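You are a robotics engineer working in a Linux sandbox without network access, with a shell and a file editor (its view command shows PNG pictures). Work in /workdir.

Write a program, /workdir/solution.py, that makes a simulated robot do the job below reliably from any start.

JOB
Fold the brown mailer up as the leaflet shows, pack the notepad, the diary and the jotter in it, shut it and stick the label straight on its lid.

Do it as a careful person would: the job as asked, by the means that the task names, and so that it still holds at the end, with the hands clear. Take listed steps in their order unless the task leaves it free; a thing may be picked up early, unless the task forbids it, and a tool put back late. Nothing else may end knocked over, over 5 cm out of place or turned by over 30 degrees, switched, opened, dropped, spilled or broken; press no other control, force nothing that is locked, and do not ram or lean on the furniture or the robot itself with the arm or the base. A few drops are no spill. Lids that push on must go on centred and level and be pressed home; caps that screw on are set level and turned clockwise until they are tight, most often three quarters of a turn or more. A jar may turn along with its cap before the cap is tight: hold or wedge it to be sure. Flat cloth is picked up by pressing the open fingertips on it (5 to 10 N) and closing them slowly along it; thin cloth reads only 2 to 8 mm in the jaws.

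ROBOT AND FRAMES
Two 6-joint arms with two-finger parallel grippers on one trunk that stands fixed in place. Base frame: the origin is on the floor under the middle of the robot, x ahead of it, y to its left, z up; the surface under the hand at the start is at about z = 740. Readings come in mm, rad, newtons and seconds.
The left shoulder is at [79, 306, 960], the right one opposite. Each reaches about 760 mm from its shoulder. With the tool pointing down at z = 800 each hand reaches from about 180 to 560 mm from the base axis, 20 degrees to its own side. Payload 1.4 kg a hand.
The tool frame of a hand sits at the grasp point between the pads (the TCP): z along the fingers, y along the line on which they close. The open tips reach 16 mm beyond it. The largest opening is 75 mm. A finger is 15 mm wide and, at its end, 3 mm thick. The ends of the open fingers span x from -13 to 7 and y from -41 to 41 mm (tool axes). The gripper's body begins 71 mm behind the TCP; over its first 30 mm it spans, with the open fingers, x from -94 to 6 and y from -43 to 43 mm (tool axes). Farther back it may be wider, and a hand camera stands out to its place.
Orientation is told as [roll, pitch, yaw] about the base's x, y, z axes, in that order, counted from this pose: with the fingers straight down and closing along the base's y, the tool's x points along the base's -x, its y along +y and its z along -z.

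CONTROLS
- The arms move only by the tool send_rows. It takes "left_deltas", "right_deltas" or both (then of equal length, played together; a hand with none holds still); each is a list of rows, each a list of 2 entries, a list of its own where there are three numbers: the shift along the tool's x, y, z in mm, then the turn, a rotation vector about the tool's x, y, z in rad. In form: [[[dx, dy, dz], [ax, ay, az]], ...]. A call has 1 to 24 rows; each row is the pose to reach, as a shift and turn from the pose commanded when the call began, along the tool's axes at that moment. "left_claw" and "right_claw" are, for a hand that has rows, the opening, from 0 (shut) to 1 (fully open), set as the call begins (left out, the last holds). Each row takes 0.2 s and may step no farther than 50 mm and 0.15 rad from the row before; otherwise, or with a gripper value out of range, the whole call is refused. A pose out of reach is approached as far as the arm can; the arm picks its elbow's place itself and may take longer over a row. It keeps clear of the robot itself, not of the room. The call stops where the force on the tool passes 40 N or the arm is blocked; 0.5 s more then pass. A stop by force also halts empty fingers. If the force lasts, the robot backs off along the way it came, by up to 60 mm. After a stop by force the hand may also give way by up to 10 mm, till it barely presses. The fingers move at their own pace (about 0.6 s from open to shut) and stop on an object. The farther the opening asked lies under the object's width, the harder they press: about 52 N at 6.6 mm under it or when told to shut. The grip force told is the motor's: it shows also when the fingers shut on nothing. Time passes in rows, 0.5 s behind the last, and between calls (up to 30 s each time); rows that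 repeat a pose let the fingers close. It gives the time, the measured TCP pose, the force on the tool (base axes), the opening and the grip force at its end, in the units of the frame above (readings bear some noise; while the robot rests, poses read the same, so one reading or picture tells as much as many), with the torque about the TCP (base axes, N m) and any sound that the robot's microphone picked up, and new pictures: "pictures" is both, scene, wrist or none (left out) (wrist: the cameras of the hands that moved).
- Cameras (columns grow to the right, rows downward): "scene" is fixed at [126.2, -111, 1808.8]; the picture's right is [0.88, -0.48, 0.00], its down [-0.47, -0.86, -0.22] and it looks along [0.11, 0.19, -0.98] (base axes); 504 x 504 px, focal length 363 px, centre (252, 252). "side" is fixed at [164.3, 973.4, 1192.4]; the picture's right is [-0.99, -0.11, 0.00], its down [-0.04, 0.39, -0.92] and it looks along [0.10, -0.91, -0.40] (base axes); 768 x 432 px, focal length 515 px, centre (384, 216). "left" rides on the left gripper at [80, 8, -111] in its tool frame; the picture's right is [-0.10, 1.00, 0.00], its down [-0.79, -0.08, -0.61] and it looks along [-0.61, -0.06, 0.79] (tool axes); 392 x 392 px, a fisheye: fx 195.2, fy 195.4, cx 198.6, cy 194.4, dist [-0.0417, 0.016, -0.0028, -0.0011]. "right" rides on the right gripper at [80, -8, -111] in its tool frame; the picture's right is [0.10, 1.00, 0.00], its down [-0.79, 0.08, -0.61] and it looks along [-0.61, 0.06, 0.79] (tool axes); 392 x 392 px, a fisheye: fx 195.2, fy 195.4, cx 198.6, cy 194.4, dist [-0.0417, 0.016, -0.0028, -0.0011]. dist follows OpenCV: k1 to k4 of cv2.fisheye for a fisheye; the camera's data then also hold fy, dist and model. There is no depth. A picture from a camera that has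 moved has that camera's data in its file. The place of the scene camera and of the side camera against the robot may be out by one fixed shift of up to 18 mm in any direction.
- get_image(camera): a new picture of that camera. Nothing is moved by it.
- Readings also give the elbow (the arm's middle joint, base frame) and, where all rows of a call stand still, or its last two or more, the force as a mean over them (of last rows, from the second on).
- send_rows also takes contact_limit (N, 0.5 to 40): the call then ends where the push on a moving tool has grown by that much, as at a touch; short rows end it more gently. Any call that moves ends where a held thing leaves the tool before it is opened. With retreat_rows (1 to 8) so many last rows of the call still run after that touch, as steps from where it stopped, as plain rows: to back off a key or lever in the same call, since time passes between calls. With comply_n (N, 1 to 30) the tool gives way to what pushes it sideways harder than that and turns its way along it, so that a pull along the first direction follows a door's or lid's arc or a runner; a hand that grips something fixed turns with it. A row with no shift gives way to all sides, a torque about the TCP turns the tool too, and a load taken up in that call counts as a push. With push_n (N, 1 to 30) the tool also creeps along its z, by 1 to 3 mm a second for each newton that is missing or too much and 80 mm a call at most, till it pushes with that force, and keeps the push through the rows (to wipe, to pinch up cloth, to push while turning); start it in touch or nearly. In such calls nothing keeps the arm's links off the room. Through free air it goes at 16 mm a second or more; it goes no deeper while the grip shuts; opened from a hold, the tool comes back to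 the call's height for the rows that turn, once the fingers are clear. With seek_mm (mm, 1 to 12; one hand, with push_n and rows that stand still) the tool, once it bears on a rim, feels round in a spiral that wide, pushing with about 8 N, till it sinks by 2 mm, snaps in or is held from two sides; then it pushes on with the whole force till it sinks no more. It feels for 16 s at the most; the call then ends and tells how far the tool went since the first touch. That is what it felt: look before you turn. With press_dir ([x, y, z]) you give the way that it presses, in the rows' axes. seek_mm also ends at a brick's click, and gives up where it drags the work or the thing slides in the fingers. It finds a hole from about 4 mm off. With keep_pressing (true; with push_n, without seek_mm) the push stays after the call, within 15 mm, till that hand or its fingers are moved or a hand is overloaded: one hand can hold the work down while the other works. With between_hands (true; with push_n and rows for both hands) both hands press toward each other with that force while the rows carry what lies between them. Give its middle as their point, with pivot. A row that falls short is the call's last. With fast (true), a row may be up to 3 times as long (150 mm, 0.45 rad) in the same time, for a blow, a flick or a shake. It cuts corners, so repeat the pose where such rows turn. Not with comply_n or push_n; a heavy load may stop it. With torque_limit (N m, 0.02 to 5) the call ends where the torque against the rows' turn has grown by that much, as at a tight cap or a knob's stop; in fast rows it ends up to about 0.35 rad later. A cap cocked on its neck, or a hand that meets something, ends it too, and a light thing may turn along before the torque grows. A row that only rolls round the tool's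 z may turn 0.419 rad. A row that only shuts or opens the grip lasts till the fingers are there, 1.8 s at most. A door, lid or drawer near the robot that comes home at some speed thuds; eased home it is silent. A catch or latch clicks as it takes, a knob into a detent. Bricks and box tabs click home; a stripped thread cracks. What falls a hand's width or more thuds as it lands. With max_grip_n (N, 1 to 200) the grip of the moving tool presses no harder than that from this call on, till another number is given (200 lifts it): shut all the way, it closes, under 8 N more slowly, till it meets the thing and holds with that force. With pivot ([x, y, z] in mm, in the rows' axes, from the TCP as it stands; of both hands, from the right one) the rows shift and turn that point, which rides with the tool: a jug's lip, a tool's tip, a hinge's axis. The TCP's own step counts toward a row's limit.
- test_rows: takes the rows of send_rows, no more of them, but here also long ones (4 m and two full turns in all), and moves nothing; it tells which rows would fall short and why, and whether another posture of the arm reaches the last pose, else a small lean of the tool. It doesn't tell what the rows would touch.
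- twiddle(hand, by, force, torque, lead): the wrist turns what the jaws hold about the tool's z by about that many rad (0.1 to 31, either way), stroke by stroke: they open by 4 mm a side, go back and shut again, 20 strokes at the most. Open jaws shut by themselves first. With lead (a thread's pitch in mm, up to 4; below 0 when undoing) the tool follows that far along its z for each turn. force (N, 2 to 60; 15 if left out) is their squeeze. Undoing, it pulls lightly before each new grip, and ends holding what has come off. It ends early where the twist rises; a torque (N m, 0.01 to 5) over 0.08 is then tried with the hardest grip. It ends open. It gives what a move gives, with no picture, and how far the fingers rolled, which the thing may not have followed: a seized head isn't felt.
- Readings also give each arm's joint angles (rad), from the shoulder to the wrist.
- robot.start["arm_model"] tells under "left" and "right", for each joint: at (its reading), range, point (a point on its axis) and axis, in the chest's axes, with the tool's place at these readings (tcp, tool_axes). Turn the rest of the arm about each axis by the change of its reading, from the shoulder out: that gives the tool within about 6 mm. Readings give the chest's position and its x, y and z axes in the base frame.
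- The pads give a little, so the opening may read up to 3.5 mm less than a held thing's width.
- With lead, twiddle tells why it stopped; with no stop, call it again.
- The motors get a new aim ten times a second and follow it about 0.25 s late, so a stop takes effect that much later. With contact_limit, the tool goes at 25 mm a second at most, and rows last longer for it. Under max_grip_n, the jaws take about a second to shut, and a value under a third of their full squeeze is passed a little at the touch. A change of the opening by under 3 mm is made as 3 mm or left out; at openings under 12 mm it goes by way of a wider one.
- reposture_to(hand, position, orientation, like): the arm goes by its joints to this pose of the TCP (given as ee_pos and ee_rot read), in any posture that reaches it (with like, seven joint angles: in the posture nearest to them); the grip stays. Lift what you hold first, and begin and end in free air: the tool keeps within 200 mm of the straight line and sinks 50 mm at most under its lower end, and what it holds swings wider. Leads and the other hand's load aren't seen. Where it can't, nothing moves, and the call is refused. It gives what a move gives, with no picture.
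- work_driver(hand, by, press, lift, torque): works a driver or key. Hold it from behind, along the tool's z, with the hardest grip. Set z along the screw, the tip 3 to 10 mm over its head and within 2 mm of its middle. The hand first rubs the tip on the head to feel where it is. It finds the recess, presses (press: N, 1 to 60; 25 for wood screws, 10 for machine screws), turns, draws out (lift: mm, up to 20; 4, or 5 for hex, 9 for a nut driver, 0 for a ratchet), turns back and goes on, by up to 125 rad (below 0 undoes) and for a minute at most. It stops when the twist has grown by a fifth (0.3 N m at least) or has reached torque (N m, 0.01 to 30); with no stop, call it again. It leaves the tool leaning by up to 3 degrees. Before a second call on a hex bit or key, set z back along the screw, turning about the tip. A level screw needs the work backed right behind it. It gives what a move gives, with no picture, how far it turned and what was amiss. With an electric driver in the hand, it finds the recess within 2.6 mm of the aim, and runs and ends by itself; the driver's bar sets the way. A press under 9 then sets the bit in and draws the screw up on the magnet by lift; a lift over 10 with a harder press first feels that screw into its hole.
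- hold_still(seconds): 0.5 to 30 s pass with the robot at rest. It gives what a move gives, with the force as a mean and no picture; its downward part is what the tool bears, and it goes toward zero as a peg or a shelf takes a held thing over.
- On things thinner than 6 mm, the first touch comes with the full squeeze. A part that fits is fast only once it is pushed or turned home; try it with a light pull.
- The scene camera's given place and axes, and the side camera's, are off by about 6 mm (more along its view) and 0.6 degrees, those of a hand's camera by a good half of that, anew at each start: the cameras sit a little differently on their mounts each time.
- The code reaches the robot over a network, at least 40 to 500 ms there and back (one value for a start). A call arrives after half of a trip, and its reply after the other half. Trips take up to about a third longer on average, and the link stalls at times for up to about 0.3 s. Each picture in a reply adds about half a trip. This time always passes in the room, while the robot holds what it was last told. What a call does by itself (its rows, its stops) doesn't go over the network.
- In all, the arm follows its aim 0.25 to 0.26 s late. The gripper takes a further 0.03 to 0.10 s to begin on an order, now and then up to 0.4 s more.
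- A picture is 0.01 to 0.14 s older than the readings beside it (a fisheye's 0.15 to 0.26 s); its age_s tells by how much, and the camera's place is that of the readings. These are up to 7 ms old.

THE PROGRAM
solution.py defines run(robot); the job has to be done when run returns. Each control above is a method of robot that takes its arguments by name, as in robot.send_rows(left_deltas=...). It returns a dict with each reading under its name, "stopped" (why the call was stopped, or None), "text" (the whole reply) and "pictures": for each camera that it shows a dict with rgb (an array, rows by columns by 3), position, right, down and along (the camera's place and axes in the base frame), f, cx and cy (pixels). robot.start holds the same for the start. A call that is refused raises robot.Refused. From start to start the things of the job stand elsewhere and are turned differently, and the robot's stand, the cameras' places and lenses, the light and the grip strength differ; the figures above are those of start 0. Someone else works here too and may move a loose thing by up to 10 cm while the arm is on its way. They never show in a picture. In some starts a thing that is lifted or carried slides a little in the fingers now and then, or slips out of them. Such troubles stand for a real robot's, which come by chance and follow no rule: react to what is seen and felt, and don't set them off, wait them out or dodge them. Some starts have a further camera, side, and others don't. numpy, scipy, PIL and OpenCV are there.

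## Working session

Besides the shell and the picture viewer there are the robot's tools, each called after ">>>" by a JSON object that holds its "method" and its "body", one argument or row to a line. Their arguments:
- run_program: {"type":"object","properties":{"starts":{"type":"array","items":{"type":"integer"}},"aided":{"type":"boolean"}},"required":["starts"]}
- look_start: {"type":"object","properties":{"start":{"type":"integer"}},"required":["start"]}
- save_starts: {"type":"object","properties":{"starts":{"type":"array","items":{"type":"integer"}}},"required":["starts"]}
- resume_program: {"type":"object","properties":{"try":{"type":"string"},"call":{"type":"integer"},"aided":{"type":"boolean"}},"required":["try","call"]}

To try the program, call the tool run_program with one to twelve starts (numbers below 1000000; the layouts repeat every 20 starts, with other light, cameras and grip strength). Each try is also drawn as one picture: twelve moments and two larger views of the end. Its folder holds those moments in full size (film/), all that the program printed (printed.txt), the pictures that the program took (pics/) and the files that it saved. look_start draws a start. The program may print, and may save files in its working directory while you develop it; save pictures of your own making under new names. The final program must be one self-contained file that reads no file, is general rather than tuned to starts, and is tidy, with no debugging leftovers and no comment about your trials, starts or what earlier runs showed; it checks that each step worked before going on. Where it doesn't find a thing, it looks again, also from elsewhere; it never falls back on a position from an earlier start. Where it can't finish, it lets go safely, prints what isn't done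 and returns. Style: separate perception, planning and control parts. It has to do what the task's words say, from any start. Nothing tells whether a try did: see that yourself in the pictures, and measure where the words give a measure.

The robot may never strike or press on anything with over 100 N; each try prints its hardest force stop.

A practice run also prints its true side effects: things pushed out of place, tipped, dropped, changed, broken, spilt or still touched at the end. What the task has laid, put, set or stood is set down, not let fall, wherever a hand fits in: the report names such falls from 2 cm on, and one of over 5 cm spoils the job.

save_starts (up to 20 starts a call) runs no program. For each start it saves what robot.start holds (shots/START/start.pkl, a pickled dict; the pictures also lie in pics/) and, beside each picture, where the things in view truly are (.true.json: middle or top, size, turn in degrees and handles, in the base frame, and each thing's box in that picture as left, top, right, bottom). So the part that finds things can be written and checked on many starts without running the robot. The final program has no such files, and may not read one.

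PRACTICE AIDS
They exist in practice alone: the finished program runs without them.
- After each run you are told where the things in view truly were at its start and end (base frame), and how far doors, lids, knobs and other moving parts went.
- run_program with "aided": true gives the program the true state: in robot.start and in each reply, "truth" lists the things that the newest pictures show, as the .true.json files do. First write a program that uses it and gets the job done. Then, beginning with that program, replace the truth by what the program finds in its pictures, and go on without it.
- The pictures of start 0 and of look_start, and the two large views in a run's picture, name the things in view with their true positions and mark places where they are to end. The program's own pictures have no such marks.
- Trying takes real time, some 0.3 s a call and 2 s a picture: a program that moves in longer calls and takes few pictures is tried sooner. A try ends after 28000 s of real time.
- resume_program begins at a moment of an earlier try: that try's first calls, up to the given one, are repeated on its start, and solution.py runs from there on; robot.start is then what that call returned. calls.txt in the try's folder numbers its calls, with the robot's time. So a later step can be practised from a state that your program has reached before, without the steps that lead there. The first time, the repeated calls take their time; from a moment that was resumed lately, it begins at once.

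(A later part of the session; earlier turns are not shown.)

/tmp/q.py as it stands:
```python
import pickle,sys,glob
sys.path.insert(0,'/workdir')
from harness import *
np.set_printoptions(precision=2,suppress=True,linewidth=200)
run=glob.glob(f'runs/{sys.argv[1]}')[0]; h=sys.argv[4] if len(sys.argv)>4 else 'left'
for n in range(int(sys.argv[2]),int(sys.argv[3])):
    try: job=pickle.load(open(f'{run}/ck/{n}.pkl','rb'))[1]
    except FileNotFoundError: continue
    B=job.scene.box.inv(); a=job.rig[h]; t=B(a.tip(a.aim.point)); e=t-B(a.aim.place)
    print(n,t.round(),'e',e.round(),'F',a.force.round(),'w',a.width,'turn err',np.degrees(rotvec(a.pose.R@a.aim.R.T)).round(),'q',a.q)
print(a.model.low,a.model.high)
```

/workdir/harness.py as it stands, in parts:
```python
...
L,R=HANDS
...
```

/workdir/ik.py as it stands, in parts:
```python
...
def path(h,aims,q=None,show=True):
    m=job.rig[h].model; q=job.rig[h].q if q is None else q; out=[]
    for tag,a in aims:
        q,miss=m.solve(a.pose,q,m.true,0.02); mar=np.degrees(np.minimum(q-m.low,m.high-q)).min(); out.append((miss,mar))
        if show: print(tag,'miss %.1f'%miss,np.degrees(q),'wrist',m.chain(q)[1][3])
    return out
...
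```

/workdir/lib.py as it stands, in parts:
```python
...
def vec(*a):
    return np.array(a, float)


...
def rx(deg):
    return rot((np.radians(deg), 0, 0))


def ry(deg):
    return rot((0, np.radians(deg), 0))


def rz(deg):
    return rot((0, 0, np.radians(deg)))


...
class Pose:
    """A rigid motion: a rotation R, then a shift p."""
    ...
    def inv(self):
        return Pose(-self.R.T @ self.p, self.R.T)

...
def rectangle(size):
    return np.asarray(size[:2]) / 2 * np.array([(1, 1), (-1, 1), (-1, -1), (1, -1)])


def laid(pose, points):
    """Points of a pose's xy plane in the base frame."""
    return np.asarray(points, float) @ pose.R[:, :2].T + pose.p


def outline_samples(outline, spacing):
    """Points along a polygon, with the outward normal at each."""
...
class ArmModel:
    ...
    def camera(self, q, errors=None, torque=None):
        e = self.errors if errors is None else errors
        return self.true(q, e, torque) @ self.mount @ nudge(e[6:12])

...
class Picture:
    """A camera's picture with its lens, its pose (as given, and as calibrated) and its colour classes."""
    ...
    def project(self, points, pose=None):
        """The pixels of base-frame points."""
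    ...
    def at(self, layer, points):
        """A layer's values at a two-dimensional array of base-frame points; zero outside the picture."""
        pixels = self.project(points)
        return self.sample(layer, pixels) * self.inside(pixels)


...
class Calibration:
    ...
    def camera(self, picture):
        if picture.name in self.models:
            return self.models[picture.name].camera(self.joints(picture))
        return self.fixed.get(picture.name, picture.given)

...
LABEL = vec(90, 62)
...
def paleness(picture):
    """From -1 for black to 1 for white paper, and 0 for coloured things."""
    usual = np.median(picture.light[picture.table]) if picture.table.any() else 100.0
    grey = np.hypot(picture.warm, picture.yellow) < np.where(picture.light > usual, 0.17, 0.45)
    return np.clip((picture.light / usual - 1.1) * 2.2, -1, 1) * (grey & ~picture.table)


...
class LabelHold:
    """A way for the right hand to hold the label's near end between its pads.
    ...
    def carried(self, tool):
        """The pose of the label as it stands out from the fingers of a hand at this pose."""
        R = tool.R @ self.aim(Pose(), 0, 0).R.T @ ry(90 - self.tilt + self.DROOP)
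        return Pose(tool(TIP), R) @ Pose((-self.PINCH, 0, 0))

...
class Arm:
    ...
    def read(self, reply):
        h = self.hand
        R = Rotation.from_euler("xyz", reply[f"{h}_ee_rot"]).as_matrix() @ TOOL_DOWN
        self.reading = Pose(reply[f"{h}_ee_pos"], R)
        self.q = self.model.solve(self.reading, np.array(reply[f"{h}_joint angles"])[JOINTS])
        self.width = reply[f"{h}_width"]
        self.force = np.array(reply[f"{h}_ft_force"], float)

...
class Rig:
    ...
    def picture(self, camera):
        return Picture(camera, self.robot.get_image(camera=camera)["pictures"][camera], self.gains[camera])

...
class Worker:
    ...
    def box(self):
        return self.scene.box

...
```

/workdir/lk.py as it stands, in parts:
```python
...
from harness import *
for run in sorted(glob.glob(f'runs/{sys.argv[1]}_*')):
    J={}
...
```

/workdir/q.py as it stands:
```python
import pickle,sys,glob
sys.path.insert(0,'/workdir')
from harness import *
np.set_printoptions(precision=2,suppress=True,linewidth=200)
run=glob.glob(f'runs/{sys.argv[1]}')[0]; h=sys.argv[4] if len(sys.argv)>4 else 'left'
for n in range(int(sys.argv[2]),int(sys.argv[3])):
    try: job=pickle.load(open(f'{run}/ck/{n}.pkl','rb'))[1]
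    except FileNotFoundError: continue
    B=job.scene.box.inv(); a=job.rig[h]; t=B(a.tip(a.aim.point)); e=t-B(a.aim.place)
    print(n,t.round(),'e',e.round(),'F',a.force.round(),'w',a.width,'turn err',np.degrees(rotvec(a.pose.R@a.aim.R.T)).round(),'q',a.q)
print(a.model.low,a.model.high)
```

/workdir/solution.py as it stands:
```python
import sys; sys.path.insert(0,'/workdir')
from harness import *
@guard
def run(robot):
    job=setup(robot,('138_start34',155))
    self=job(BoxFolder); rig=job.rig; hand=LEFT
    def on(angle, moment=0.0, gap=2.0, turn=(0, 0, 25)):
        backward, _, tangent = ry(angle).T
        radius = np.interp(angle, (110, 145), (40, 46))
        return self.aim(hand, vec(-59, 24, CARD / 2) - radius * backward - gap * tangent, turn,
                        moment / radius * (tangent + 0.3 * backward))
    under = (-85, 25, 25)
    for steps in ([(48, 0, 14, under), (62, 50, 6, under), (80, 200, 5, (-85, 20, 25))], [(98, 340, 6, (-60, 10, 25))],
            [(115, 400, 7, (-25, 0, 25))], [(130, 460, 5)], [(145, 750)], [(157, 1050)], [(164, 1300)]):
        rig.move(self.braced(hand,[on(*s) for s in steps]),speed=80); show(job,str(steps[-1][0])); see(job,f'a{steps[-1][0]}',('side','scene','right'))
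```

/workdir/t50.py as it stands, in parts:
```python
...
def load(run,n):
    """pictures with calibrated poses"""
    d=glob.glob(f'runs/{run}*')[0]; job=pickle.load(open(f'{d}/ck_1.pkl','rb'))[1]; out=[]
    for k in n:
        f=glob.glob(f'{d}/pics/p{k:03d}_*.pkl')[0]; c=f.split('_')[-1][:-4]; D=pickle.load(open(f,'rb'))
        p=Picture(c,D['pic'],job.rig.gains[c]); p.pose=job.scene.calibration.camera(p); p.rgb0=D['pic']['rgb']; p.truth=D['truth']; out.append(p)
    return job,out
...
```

```bash
cd /workdir && python3 q.py 138_start37 60 68 | cut -c1-150; echo; python3 q.py 138_start47 57 64 | cut -c1-150; echo; python3 q.py 138_start41 70 80 | cut -c1-150;  echo; python3 q.py 138_start39 44 54 | cut -c1-150; python3 q.py 138_start39 60 70 | cut -c1-150
```

```text
60 [125. 323.  19.] e [4. 2. 6.] F [-1.  0.  4.] w 0.0 turn err [ 0. -1. -0.] q [-0.15  0.88  1.61 -0.16  1.39 -0.08]
61 [123. 322.  18.] e [-2. -1. -2.] F [-7. -1.  8.] w 0.0 turn err [-0.  0. -0.] q [-0.15  0.88  1.59 -0.12  1.39 -0.08]
62 [-32. 458.   4.] e [ -8. -10. -15.] F [5. 0. 0.] w 0.0 turn err [-1.  2. -0.] q [-0.6   0.84  1.7  -0.02  1.1  -0.44]
63 [-103.  466.    4.] e [ -8. -10. -15.] F [5. 3. 0.] w 0.0 turn err [-2.  2.  0.] q [-0.75  0.75  1.86 -0.02  1.02 -0.58]
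64 [-103.  466.    3.] e [-15. -21. -16.] F [-4. -6.  6.] w 0.0 turn err [-4.  4.  0.] q [-0.75  0.77  1.8   0.07  1.02 -0.57]
65 [-101.  466.    2.] e [-21. -31. -17.] F [-7. -6.  9.] w 0.0 turn err [-6.  6.  1.] q [-0.74  0.8   1.74  0.15  1.02 -0.56]
66 [-101.  465.    5.] e [ 0. -1.  2.] F [1. 1. 1.] w 0.0 turn err [-1. -0.  0.] q [-0.75  0.74  1.91 -0.11  1.   -0.57]
67 [-101.  465.   52.] e [-0. -0. -0.] F [ 1.  2. -3.] w 0.0 turn err [-0. -0. -0.] q [-0.75  0.61  1.89  0.04  1.   -0.57]
[-2.58 -1.54  0.03 -1.54  0.03 -2.06] [3.02 2.06 3.05 1.54 3.11 2.06]

57 [122. 176. 142.] e [-1. -1.  1.] F [-4.  2. -0.] w 0.0 turn err [-0.  0.  0.] q [ 0.17  0.49  1.53  1.03  1.54 -0.02]
58 [123. 177.  66.] e [0. 1. 0.] F [1. 0. 3.] w 0.0 turn err [0. 0. 0.] q [ 0.17  0.2   2.52 -0.34  1.58  0.12]
59 [120. 178.  23.] e [-3.  2. -2.] F [-2. -1.  3.] w 0.0 turn err [0. 1. 0.] q [ 0.16  0.39  2.57 -0.57  1.58  0.12]
60 [128. 178.  19.] e [5. 1. 6.] F [-0.  0.  4.] w 0.0 turn err [-0. -2.  0.] q [ 0.17  0.44  2.57 -0.66  1.58  0.12]
61 [128. 178.  18.] e [ 0.  0. -0.] F [ 1. -0. -1.] w 0.0 turn err [ 0. -0.  0.] q [ 0.17  0.43  2.54 -0.6   1.58  0.12]
62 [196. 206.   4.] e [0. 0. 0.] F [ 1. -0.  0.] w 0.0 turn err [0. 0. 0.] q [ 0.09  0.62  2.17 -0.36  1.52  0.06]
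63 [195. 206.   4.] e [-0.  0. -0.] F [2. 1. 1.] w 0.0 turn err [0. 0. 0.] q [ 0.09  0.62  2.17 -0.36  1.52  0.06]
[-2.58 -1.54  0.03 -1.54  0.03 -2.06] [3.02 2.06 3.05 1.54 3.11 2.06]

70 [263. 192. 140.] e [-2. -0. -1.] F [-6.  2. -1.] w 0.0 turn err [-0.  1. -0.] q [0.3  0.59 1.48 0.35 1.58 0.02]
71 [274. 183.  66.] e [-0. -1.  0.] F [-3.  1.  2.] w 0.0 turn err [-0.  0. -0.] q [ 0.34  0.69  1.72 -0.11  1.73  0.28]
72 [273. 183.  25.] e [-2. -1. -0.] F [1. 1. 2.] w 0.0 turn err [ 0.  0. -0.] q [ 0.34  0.79  1.74 -0.22  1.73  0.29]
73 [278. 180.  19.] e [ 3. -4.  6.] F [-1.  1.  4.] w 0.0 turn err [-0. -1. -0.] q [ 0.34  0.81  1.75 -0.29  1.73  0.29]
74 [276. 181.  18.] e [-2.  1. -1.] F [-3.  2.  4.] w 0.0 turn err [0. 0. 0.] q [ 0.34  0.82  1.72 -0.23  1.74  0.29]
75 [327. 286.   1.] e [-69. -55. -19.] F [-11.  -6.  15.] w 0.0 turn err [-11.  12.  -9.] q [-0.02  0.96  1.42  0.13  1.24  0.03]
76 [280. 466.   3.] e [-14.  -2. -17.] F [6. 0. 0.] w 0.0 turn err [-1.  3. -0.] q [-0.35  0.68  2.02 -0.29  1.26 -0.22]
77 [280. 466.   1.] e [-28.  -3. -18.] F [-7. -4.  9.] w 0.0 turn err [-2.  6. -0.] q [-0.35  0.7   1.97 -0.21  1.25 -0.22]
78 [281. 466.   1.] e [-41.  -5. -19.] F [-11.  -3.  13.] w 0.0 turn err [-4.  8. -0.] q [-0.35  0.72  1.9  -0.12  1.24 -0.22]
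79 [280. 463.   4.] e [-1. -3.  3.] F [ 3.  1. -0.] w 0.0 turn err [-1. -0. -1.] q [-0.35  0.68  2.07 -0.4   1.23 -0.22]
[-2.58 -1.54  0.03 -1.54  0.03 -2.06] [3.02 2.06 3.05 1.54 3.11 2.06]

44 [112. 344. 140.] e [-2. -0. -1.] F [7. 0. 1.] w 0.0 turn err [-0.  0.  0.] q [-0.09  0.56  1.46  0.73  1.54  0.01]
45 [112. 344.  66.] e [-1.  0.  0.] F [ 2. -0.  3.] w 0.0 turn err [0. 0. 0.] q [-0.14  0.51  2.06 -0.13  1.38 -0.05]
46 [110. 343.  23.] e [-3. -1. -2.] F [-2. -0.  3.] w 0.0 turn err [ 0.  1. -0.] q [-0.15  0.63  2.08 -0.27  1.38 -0.05]
47 [115. 346.  18.] e [2. 3. 5.] F [-1. -1.  3.] w 0.0 turn err [ 0. -1. -0.] q [-0.15  0.66  2.08 -0.32  1.37 -0.05]
48 [114. 346.  18.] e [-1.  0. -0.] F [ 2. -1.  1.] w 0.0 turn err [ 0.  0. -0.] q [-0.15  0.66  2.07 -0.29  1.37 -0.05]
49 [ 14. 538.   0.] e [ -3. -25. -18.] F [-4. -7.  4.] w 0.0 turn err [-4.  3. -1.] q [-0.65  0.95  1.48  0.22  1.01 -0.45]
50 [-111.  530.    1.] e [ -8. -12. -18.] F [ 3.  1. -1.] w 0.0 turn err [-1.  3.  1.] q [-0.89  0.78  1.81  0.15  0.94 -0.69]
51 [-110.  531.   -0.] e [-16. -23. -19.] F [-5. -6.  6.] w 0.0 turn err [-4.  5.  1.] q [-0.88  0.8   1.74  0.24  0.95 -0.67]
52 [-110.  531.   -0.] e [-23. -33. -19.] F [-9. -6.  9.] w 0.0 turn err [-6.  7.  2.] q [-0.88  0.83  1.67  0.34  0.96 -0.66]
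53 [-110.  531.    1.] e [-0. -1.  2.] F [ 2.  5. -2.] w 0.0 turn err [-1.  0.  0.] q [-0.9   0.77  1.85  0.08  0.91 -0.69]
[-2.58 -1.54  0.03 -1.54  0.03 -2.06] [3.02 2.06 3.05 1.54 3.11 2.06]
60 [112. 358. 140.] e [-1. -3. -1.] F [-6. -1. -2.] w 0.0 turn err [-0. -0. -0.] q [-0.12  0.56  1.48  0.69  1.53  0.  ]
61 [113. 360.  66.] e [-1. -1.  0.] F [ 1. -0.  2.] w 0.0 turn err [0. 0. 0.] q [-0.19  0.74  1.49  0.58  1.3  -0.11]
62 [112. 360.  25.] e [-1. -1. -0.] F [ 2. -0.  0.] w 0.0 turn err [0. 0. 0.] q [-0.19  0.81  1.54  0.45  1.3  -0.11]
63 [113. 360.  18.] e [-1. -0.  5.] F [-1.  1.  4.] w 0.0 turn err [0. 0. 0.] q [-0.19  0.82  1.55  0.43  1.3  -0.11]
64 [112. 361.  17.] e [-0.  0. -0.] F [4. 0. 4.] w 0.0 turn err [-0.  0. -0.] q [-0.2   0.82  1.55  0.43  1.3  -0.11]
65 [  8. 562.  16.] e [-2.  3. -2.] F [-4. -6.  4.] w 0.0 turn err [ 1. -0.  0.] q [-0.62  1.22  0.76  0.94  1.17 -0.53]
66 [-108.  543.   15.] e [-5.  1. -3.] F [-1. -4.  3.] w 0.0 turn err [0. 1. 0.] q [-0.82  0.94  1.29  0.77  1.13 -0.74]
67 [-105.  542.   15.] e [-8.  1. -2.] F [-2. -3.  3.] w 0.0 turn err [0. 1. 1.] q [-0.81  0.94  1.29  0.77  1.13 -0.72]
68 [-106.  543.   16.] e [-1.  1.  1.] F [5. 5. 0.] w 0.0 turn err [0. 0. 0.] q [-0.82  0.94  1.29  0.77  1.12 -0.74]
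69 [-106.  544.   64.] e [-0.  2. -1.] F [ 0. -2. -2.] w 0.0 turn err [ 0.  0. -0.] q [-0.81  0.87  1.22  0.91  1.12 -0.74]
[-2.58 -1.54  0.03 -1.54  0.03 -2.06] [3.02 2.06 3.05 1.54 3.11 2.06]
```

```bash
cd /workdir && for s in 32 43; do echo "### $s"; awk '/^== 11/,/^END/' runs/138_start$s/log.txt | sed -E 's/ +$//; s/  +/ /g; s/array//g' | cut -c1-210 | head -40; done
```

```text
### 32
== 11 stick @426
 [430] rect sight (-1.7,-0.0,-0.0) drop 1.28 ('true', ([-2., 0., 0.]))
 hold 50 -15 1 station [351. -4.] -4 label [ 350. -398.] -30
 left way 0
 [459] loc align (352,-3,-4) THINKS Lw=90 Rw=90
 [460] rect align (-5.4,3.0,0.0) drop 0.86 ('true', ([-6., 5., -0.]))
 left way 0
 [472] travel/step_aside: right hand out of reach, approached as far as the arm can: row 5 (row 5: the arm would meet the other arm; short by 15.0 mm and 0.07 rad)
 BLOCKED the right hand falls short travel/step_aside
Trying again: the right hand falls short.
 [473] back_off/start_over: left hand out of reach, approached as far as the arm can: row 1 (row 1: the arm would meet the other arm; short by 9.0 mm and 0.017 rad)
 BLOCKED the left hand falls short back_off/start_over
 [475] back_off/start_over: right hand out of reach, approached as far as the arm can: row 1 (row 1: the arm would meet the other arm; short by 9.0 mm and 0.0 rad)
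 BLOCKED the right hand falls short back_off/start_over
 [478] loc start_over (349,-3,-4) THINKS Lw=90 Rw=90
 [479] travel/step_aside: right hand out of reach, approached as far as the arm can: row 1 (row 1: the arm would meet the other arm; short by 27.0 mm and 0.122 rad)
 BLOCKED the right hand falls short travel/step_aside
Trying again: the right hand falls short.
 [480] back_off/start_over: left hand out of reach, approached as far as the arm can: row 1 (row 1: the arm would meet the other arm; short by 12.0 mm and 0.035 rad)
 BLOCKED the left hand falls short back_off/start_over
 [482] back_off/start_over: right hand out of reach, approached as far as the arm can: row 1 (row 1: the arm would meet the other arm; short by 11.0 mm and 0.017 rad)
 BLOCKED the right hand falls short back_off/start_over
 [485] loc start_over (349,-3,-4) ERR(-1,-3,0) THINKS Lw=90 Rw=90
 [486] travel/step_aside: right hand out of reach, approached as far as the arm can: row 1 (row 1: the arm would meet the other arm; short by 25.0 mm and 0.122 rad)
 BLOCKED the right hand falls short travel/step_aside
EXC Blocked the right hand falls short [('stick', 2209), ('dab', 2301), ('step_aside', 1441), ('travel', 1438)]
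 [486] at exc l [25 -19 63] e[0 -0 0] F[-3 3 1] w0 | r [-36 -100 164] e[-4 12 -12] F[-2 -6 -0] w14
 [490] exc (349,-3,-4) ERR(-1,-3,0)
END
### 43
== 11 stick @390
 [394] rect sight (-0.7,-1.3,1.2) drop 1.26 ('true', ([-2., 0., 0.]))
 [401] rect sight (-0.3,-2.1,1.3) drop 1.26 ('true', ([-2., 0., 0.]))
 [408] rect sight (0.3,-1.6,1.5) drop 1.27 ('true', ([-2., 0., 0.]))
 [425] loc drag (391,45,16) THINKS Lw=90 Rw=90
 [429] rect sight (-0.2,-2.3,-1.3) drop 1.27 ('true', ([-2., 0., 0.]))
 hold 35 45 -1 station [391. 44.] 15 label [ 241. -224.] 35
 [434] travel/take: right hand out of reach, approached as far as the arm can: row 14 (row 14: the arm would meet the robot's body; short by 3.0 mm and 0.035 rad)
 BLOCKED the right hand falls short travel/take
 [437] back_off/put_back: right hand out of reach, approached as far as the arm can: row 1 (row 1: the arm would meet the robot's body; short by 3.0 mm and 0.017 rad)
 BLOCKED the right hand falls short back_off/put_back
Trying again: the right hand falls short.
 [440] back_off/start_over: right hand out of reach, approached as far as the arm can: row 1 (row 1: the arm would meet the robot's body; short by 3.0 mm and 0.017 rad)
 BLOCKED the right hand falls short back_off/start_over
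 [443] loc start_over (391,44,16) THINKS Rw=90
 [447] rect sight (1.0,-0.7,-1.2) drop 1.25 ('true', ([-2., 0., 0.]))
 hold 35 45 -1 station [390. 45.] 15 label [ 241. -222.] 35
 left way 0
 [464] loc align (391,45,15) THINKS Lw=90 Rw=90
 [465] rect align (3.4,1.7,-3.1) drop 0.63 ('true', ([-6., 2., 2.]))
 left way 0
 [501] loc inspect (391,45,16) THINKS Rw=90
 [502] rect inspect (-8.7,7.0,1.7) drop 1.00 ('true', ([-12., 6., -1.]))
== done @502 cpu 94
 [505] end (391,45,16)
 label (([-10., -14., 59.]), np.float64(2.4), 2)
END
```

```bash
cd /workdir && cat > /tmp/al.py <<'EOF'
import pickle,sys,glob,re
sys.path.insert(0,'/workdir')
from harness import *
ims=[]
for run in sorted(glob.glob(f'runs/{sys.argv[1]}_*')):
    log=open(run+'/log.txt').read()
    m=re.findall(r'\[(\d+)\] rect align \(([-\d.]+),([-\d.]+),([-\d.]+)\)',log)
    if not m: continue
    m=m[-1]; n=int(m[0]); hh=list(map(int,re.findall(r'hold (\d+) (-?\d+) (-?\d+)',log)[-1]))
    job=pickle.load(open(f'{run}/ck/{n}.pkl','rb'))[1]
    d=pickle.load(open(f'{run}/pics/p{n}_left.pkl','rb'))
    P=Picture('left',d['pic'],job.rig.gains['left']); P.pose=job.scene.calibration.camera(P)
    hold=LabelHold(*hh); meant=hold.carried(job.rig[RIGHT].pose); seen=meant@Pose((float(m[1]),float(m[2]),0),rz(float(m[3])))
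    im=cv2.resize(d['pic']['rgb'][...,::-1].copy(),None,fx=4,fy=4,interpolation=cv2.INTER_CUBIC)
    for pose,c in((meant,(255,0,0)),(seen,(0,255,0))):
        px=P.project(laid(pose,outline_samples(rectangle(LABEL),4)[0]))
        for x,y in px: cv2.circle(im,(int(x*4+2),int(y*4+2)),1,c,-1)
    c=(px.mean(0)*4).astype(int); im=np.pad(im,((300,300),(300,300),(0,0)))[c[1]+80:c[1]+520,c[0]+80:c[0]+520].copy()
    cv2.putText(im,f'{run[-2:]} {hh}',(5,20),0,.6,(0,255,255),2); ims.append(im)
while len(ims)%3: ims.append(ims[0]*0)
cv2.imwrite('v/a.png',np.vstack([np.hstack(ims[i:i+3]) for i in range(0,len(ims),3)]))
EOF
cp /tmp/al.py al.py; python3 al.py 138; grep -h -E 'hold [0-9]|rect align|rect inspect|label \(' runs/138_start{32,33,35,37,38,43}/log.txt | sed -E 's/array//g; s/np.float64//'
```

```text
   hold 50 -15 1 station [351.  -4.] -4 label [ 350. -398.] -30
  [460] rect align (-5.4,3.0,0.0) drop 0.86 ('true', ([-6.,  5., -0.]))
   hold 35 0 1 station [355.  -7.] 4 label [ 397. -308.] 20
  [426] rect align (-3.0,0.2,0.0) drop 0.82 ('true', ([-6.,  1., -0.]))
  [464] rect inspect (1.5,-0.5,0.8) drop 1.00 ('true', ([-1., -2., -1.]))
     label (([  1., -22.,  59.]), (0.4), 2)
   hold 50 0 1 station [357.  -7.] 2 label [ 517. -265.] 3
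  [443] rect align (-2.9,2.8,0.2) drop 0.90 ('true', ([-2.,  4., -0.]))
  [480] rect inspect (5.2,-1.5,0.1) drop 1.00 ('true', ([ 4., -1., -1.]))
     label (([  6., -21.,  59.]), (-0.5), 2)
   hold 50 0 1 station [350.   9.] -4 label [ 417. -222.] -7
  [496] rect align (-9.9,5.2,0.3) drop 0.91 ('true', ([-7.,  5., -2.]))
  [533] rect inspect (4.9,-1.7,0.1) drop 0.93 ('true', ([ 5., -2., -1.]))
     label (([  7., -22.,  59.]), (0.4), 2)
   hold 50 -15 1 station [355.  -5.] 2 label [ 605. -321.] 30
  [431] rect align (-7.0,-0.9,-0.3) drop 0.86 ('true', ([-6., -0., -1.]))
  [468] rect inspect (4.9,-2.3,0.2) drop 1.00 ('true', ([ 4., -3., -1.]))
     label (([  6., -23.,  59.]), (1.0), 2)
   hold 35 45 -1 station [391.  44.] 15 label [ 241. -224.] 35
   hold 35 45 -1 station [390.  45.] 15 label [ 241. -222.] 35
  [465] rect align (3.4,1.7,-3.1) drop 0.63 ('true', ([-6.,  2.,  2.]))
  [502] rect inspect (-8.7,7.0,1.7) drop 1.00 ('true', ([-12.,   6.,  -1.]))
     label (([-10., -14.,  59.]), (2.4), 2)
```

View /workdir/v/a.png

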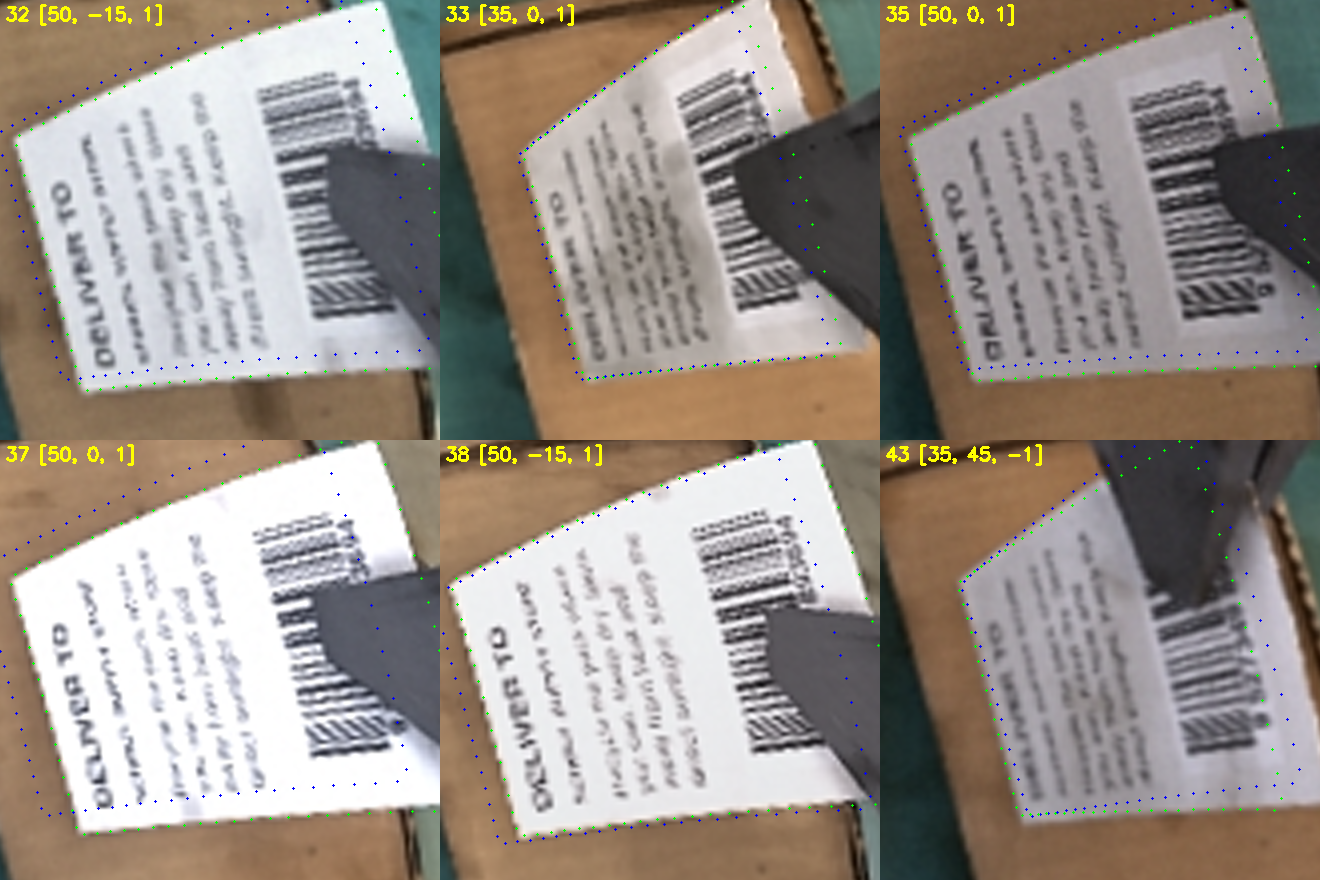

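```bash
cd /workdir && cat > /tmp/al2.py <<'EOF'
import pickle,sys,glob,re
sys.path.insert(0,'/workdir')
from harness import *
np.set_printoptions(precision=1,suppress=True,linewidth=200)
def fit5(picture,pose,sig):
    points, normals = outline_samples(rectangle(LABEL), 2.0)
    unprinted = cv2.morphologyEx(paleness(picture).astype(np.float32), cv2.MORPH_CLOSE, np.ones((7, 7), np.uint8))
    def placed(x): return pose @ Pose((x[0], x[1], x[3]), rz(x[2])@ry(x[4])@rx(x[5]))
    def drop(x, band):
        rings = laid(placed(x), points + band * vec(-1, -0.5, 0.5, 1)[:, None, None] * normals)
        return vec(0.5, 0.5, -0.5, -0.5) @ picture.at(unprinted, rings).mean(1)
    x = max((vec(*y,0,0,0) for y in product(range(-16, 17, 8), repeat=3)), key=lambda y: drop(y, 8.0))
    for band in (8.0, 4.0, 2.0):
        simplex = x + np.vstack([np.zeros(6), np.eye(6) * band / 2])
        x = minimize(lambda y: -drop(y, band)+np.sum((y[3:]/sig)**2), x, method="Nelder-Mead", options={"initial_simplex": simplex, "xatol": 0.05, "fatol": 1e-4,"maxfev":3000}).x
    return x,placed(x),drop(x,4.0)
for run in sorted(glob.glob('runs/13[0-8]_*')):
    if not os.path.exists(run+'/log.txt'): continue
    log=open(run+'/log.txt').read()
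    m=re.findall(r"\[(\d+)\] rect align \(([-\d.]+),([-\d.]+),([-\d.]+)\).*?array\((\[.*?\])",log)
    hs=re.findall(r'hold (\d+) (-?\d+) (-?\d+)',log)
    if not m or not hs: continue
    m=m[-1]; n=int(m[0]); hh=list(map(int,hs[-1]))
    try: job=pickle.load(open(f'{run}/ck/{n}.pkl','rb'))[1]
    except Exception as e: continue
    d=pickle.load(open(f'{run}/pics/p{n}_left.pkl','rb'))
    P=Picture('left',d['pic'],job.rig.gains['left']); P.pose=job.scene.calibration.camera(P)
    hold=LabelHold(*hh); meant=hold.carried(job.rig[RIGHT].pose); B=job.scene.box.inv()
    t=[t for t in d['truth'] if t['name']=='label'][0]; tr=meant.inv()(job.offset(t['centre']))
    fin=re.findall(r'label \(array\((\[.*?\])\), np.float64\(([-\d.]+)',log)
    print(run[5:],hh,'true',tr,t.get('tilt'),'3dof',m[1:4],'final',fin[-1:] )
    for sig in (vec(30,30,30),):
        x,seen,dr=fit5(P,meant,sig); far=B(seen((45,0,0)))-B(meant((45,0,0))); yv=(B@seen).R[:,1]; ym=(B@meant).R[:,1]
        print('      ',x,round(dr,2),'far',far,'yaw',round(np.degrees(np.arctan2(-yv[0],yv[1])-np.arctan2(-ym[0],ym[1])),1))
EOF
python3 /tmp/al2.py
```

```text
138_start32 [50, -15, 1] true [-5.6  4.7 -0.5] 47 3dof ('-5.4', '3.0', '0.0') final []
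       [-7.   3.2  0.   1.5 -0.6  0.1] 0.86 far [-3.4  3.3  6.4] yaw -0.0
138_start33 [35, 0, 1] true [-6.4  1.4 -0.2] 60 3dof ('-3.0', '0.2', '0.0') final [('[  1., -22.,  59.]', '0.4')]
       [-6.9  0.3  0.4 -0.1 -2.6 -0.6] 0.91 far [-1.6  0.6  7. ] yaw 0.7
138_start35 [50, 0, 1] true [-1.5  3.6 -0.4] 46 3dof ('-2.9', '2.8', '0.2') final [('[  6., -21.,  59.]', '-0.5')]
       [-3.5  2.8  0.4  0.1 -0.8  0.1] 0.9 far [-1.9  3.1  3.1] yaw 0.2
138_start37 [50, 0, 1] true [-7.4  5.5 -2.4] 47 3dof ('-9.9', '5.2', '0.3') final [('[  7., -22.,  59.]', '0.4')]
       [-9.8  5.1  0.4 -0.5 -0.6  0.3] 0.92 far [-6.8  5.6  7.1] yaw 0.1
138_start38 [50, -15, 1] true [-5.6 -0.  -1. ] 47 3dof ('-7.0', '-0.9', '-0.3') final [('[  6., -23.,  59.]', '1.0')]
       [-7.6 -0.8  0.1  0.  -1.1 -0.4] 0.86 far [-4.6 -0.7  6.1] yaw 0.3
138_start43 [35, 45, -1] true [-6.4  2.2  2.1] 60 3dof ('3.4', '1.7', '-3.1') final [('[-10., -14.,  59.]', '2.4')]
       [-7.3  2.4 -1.4  2.8 -3.2  0.8] 0.82 far [1.1 1.4 9. ] yaw -1.4
```

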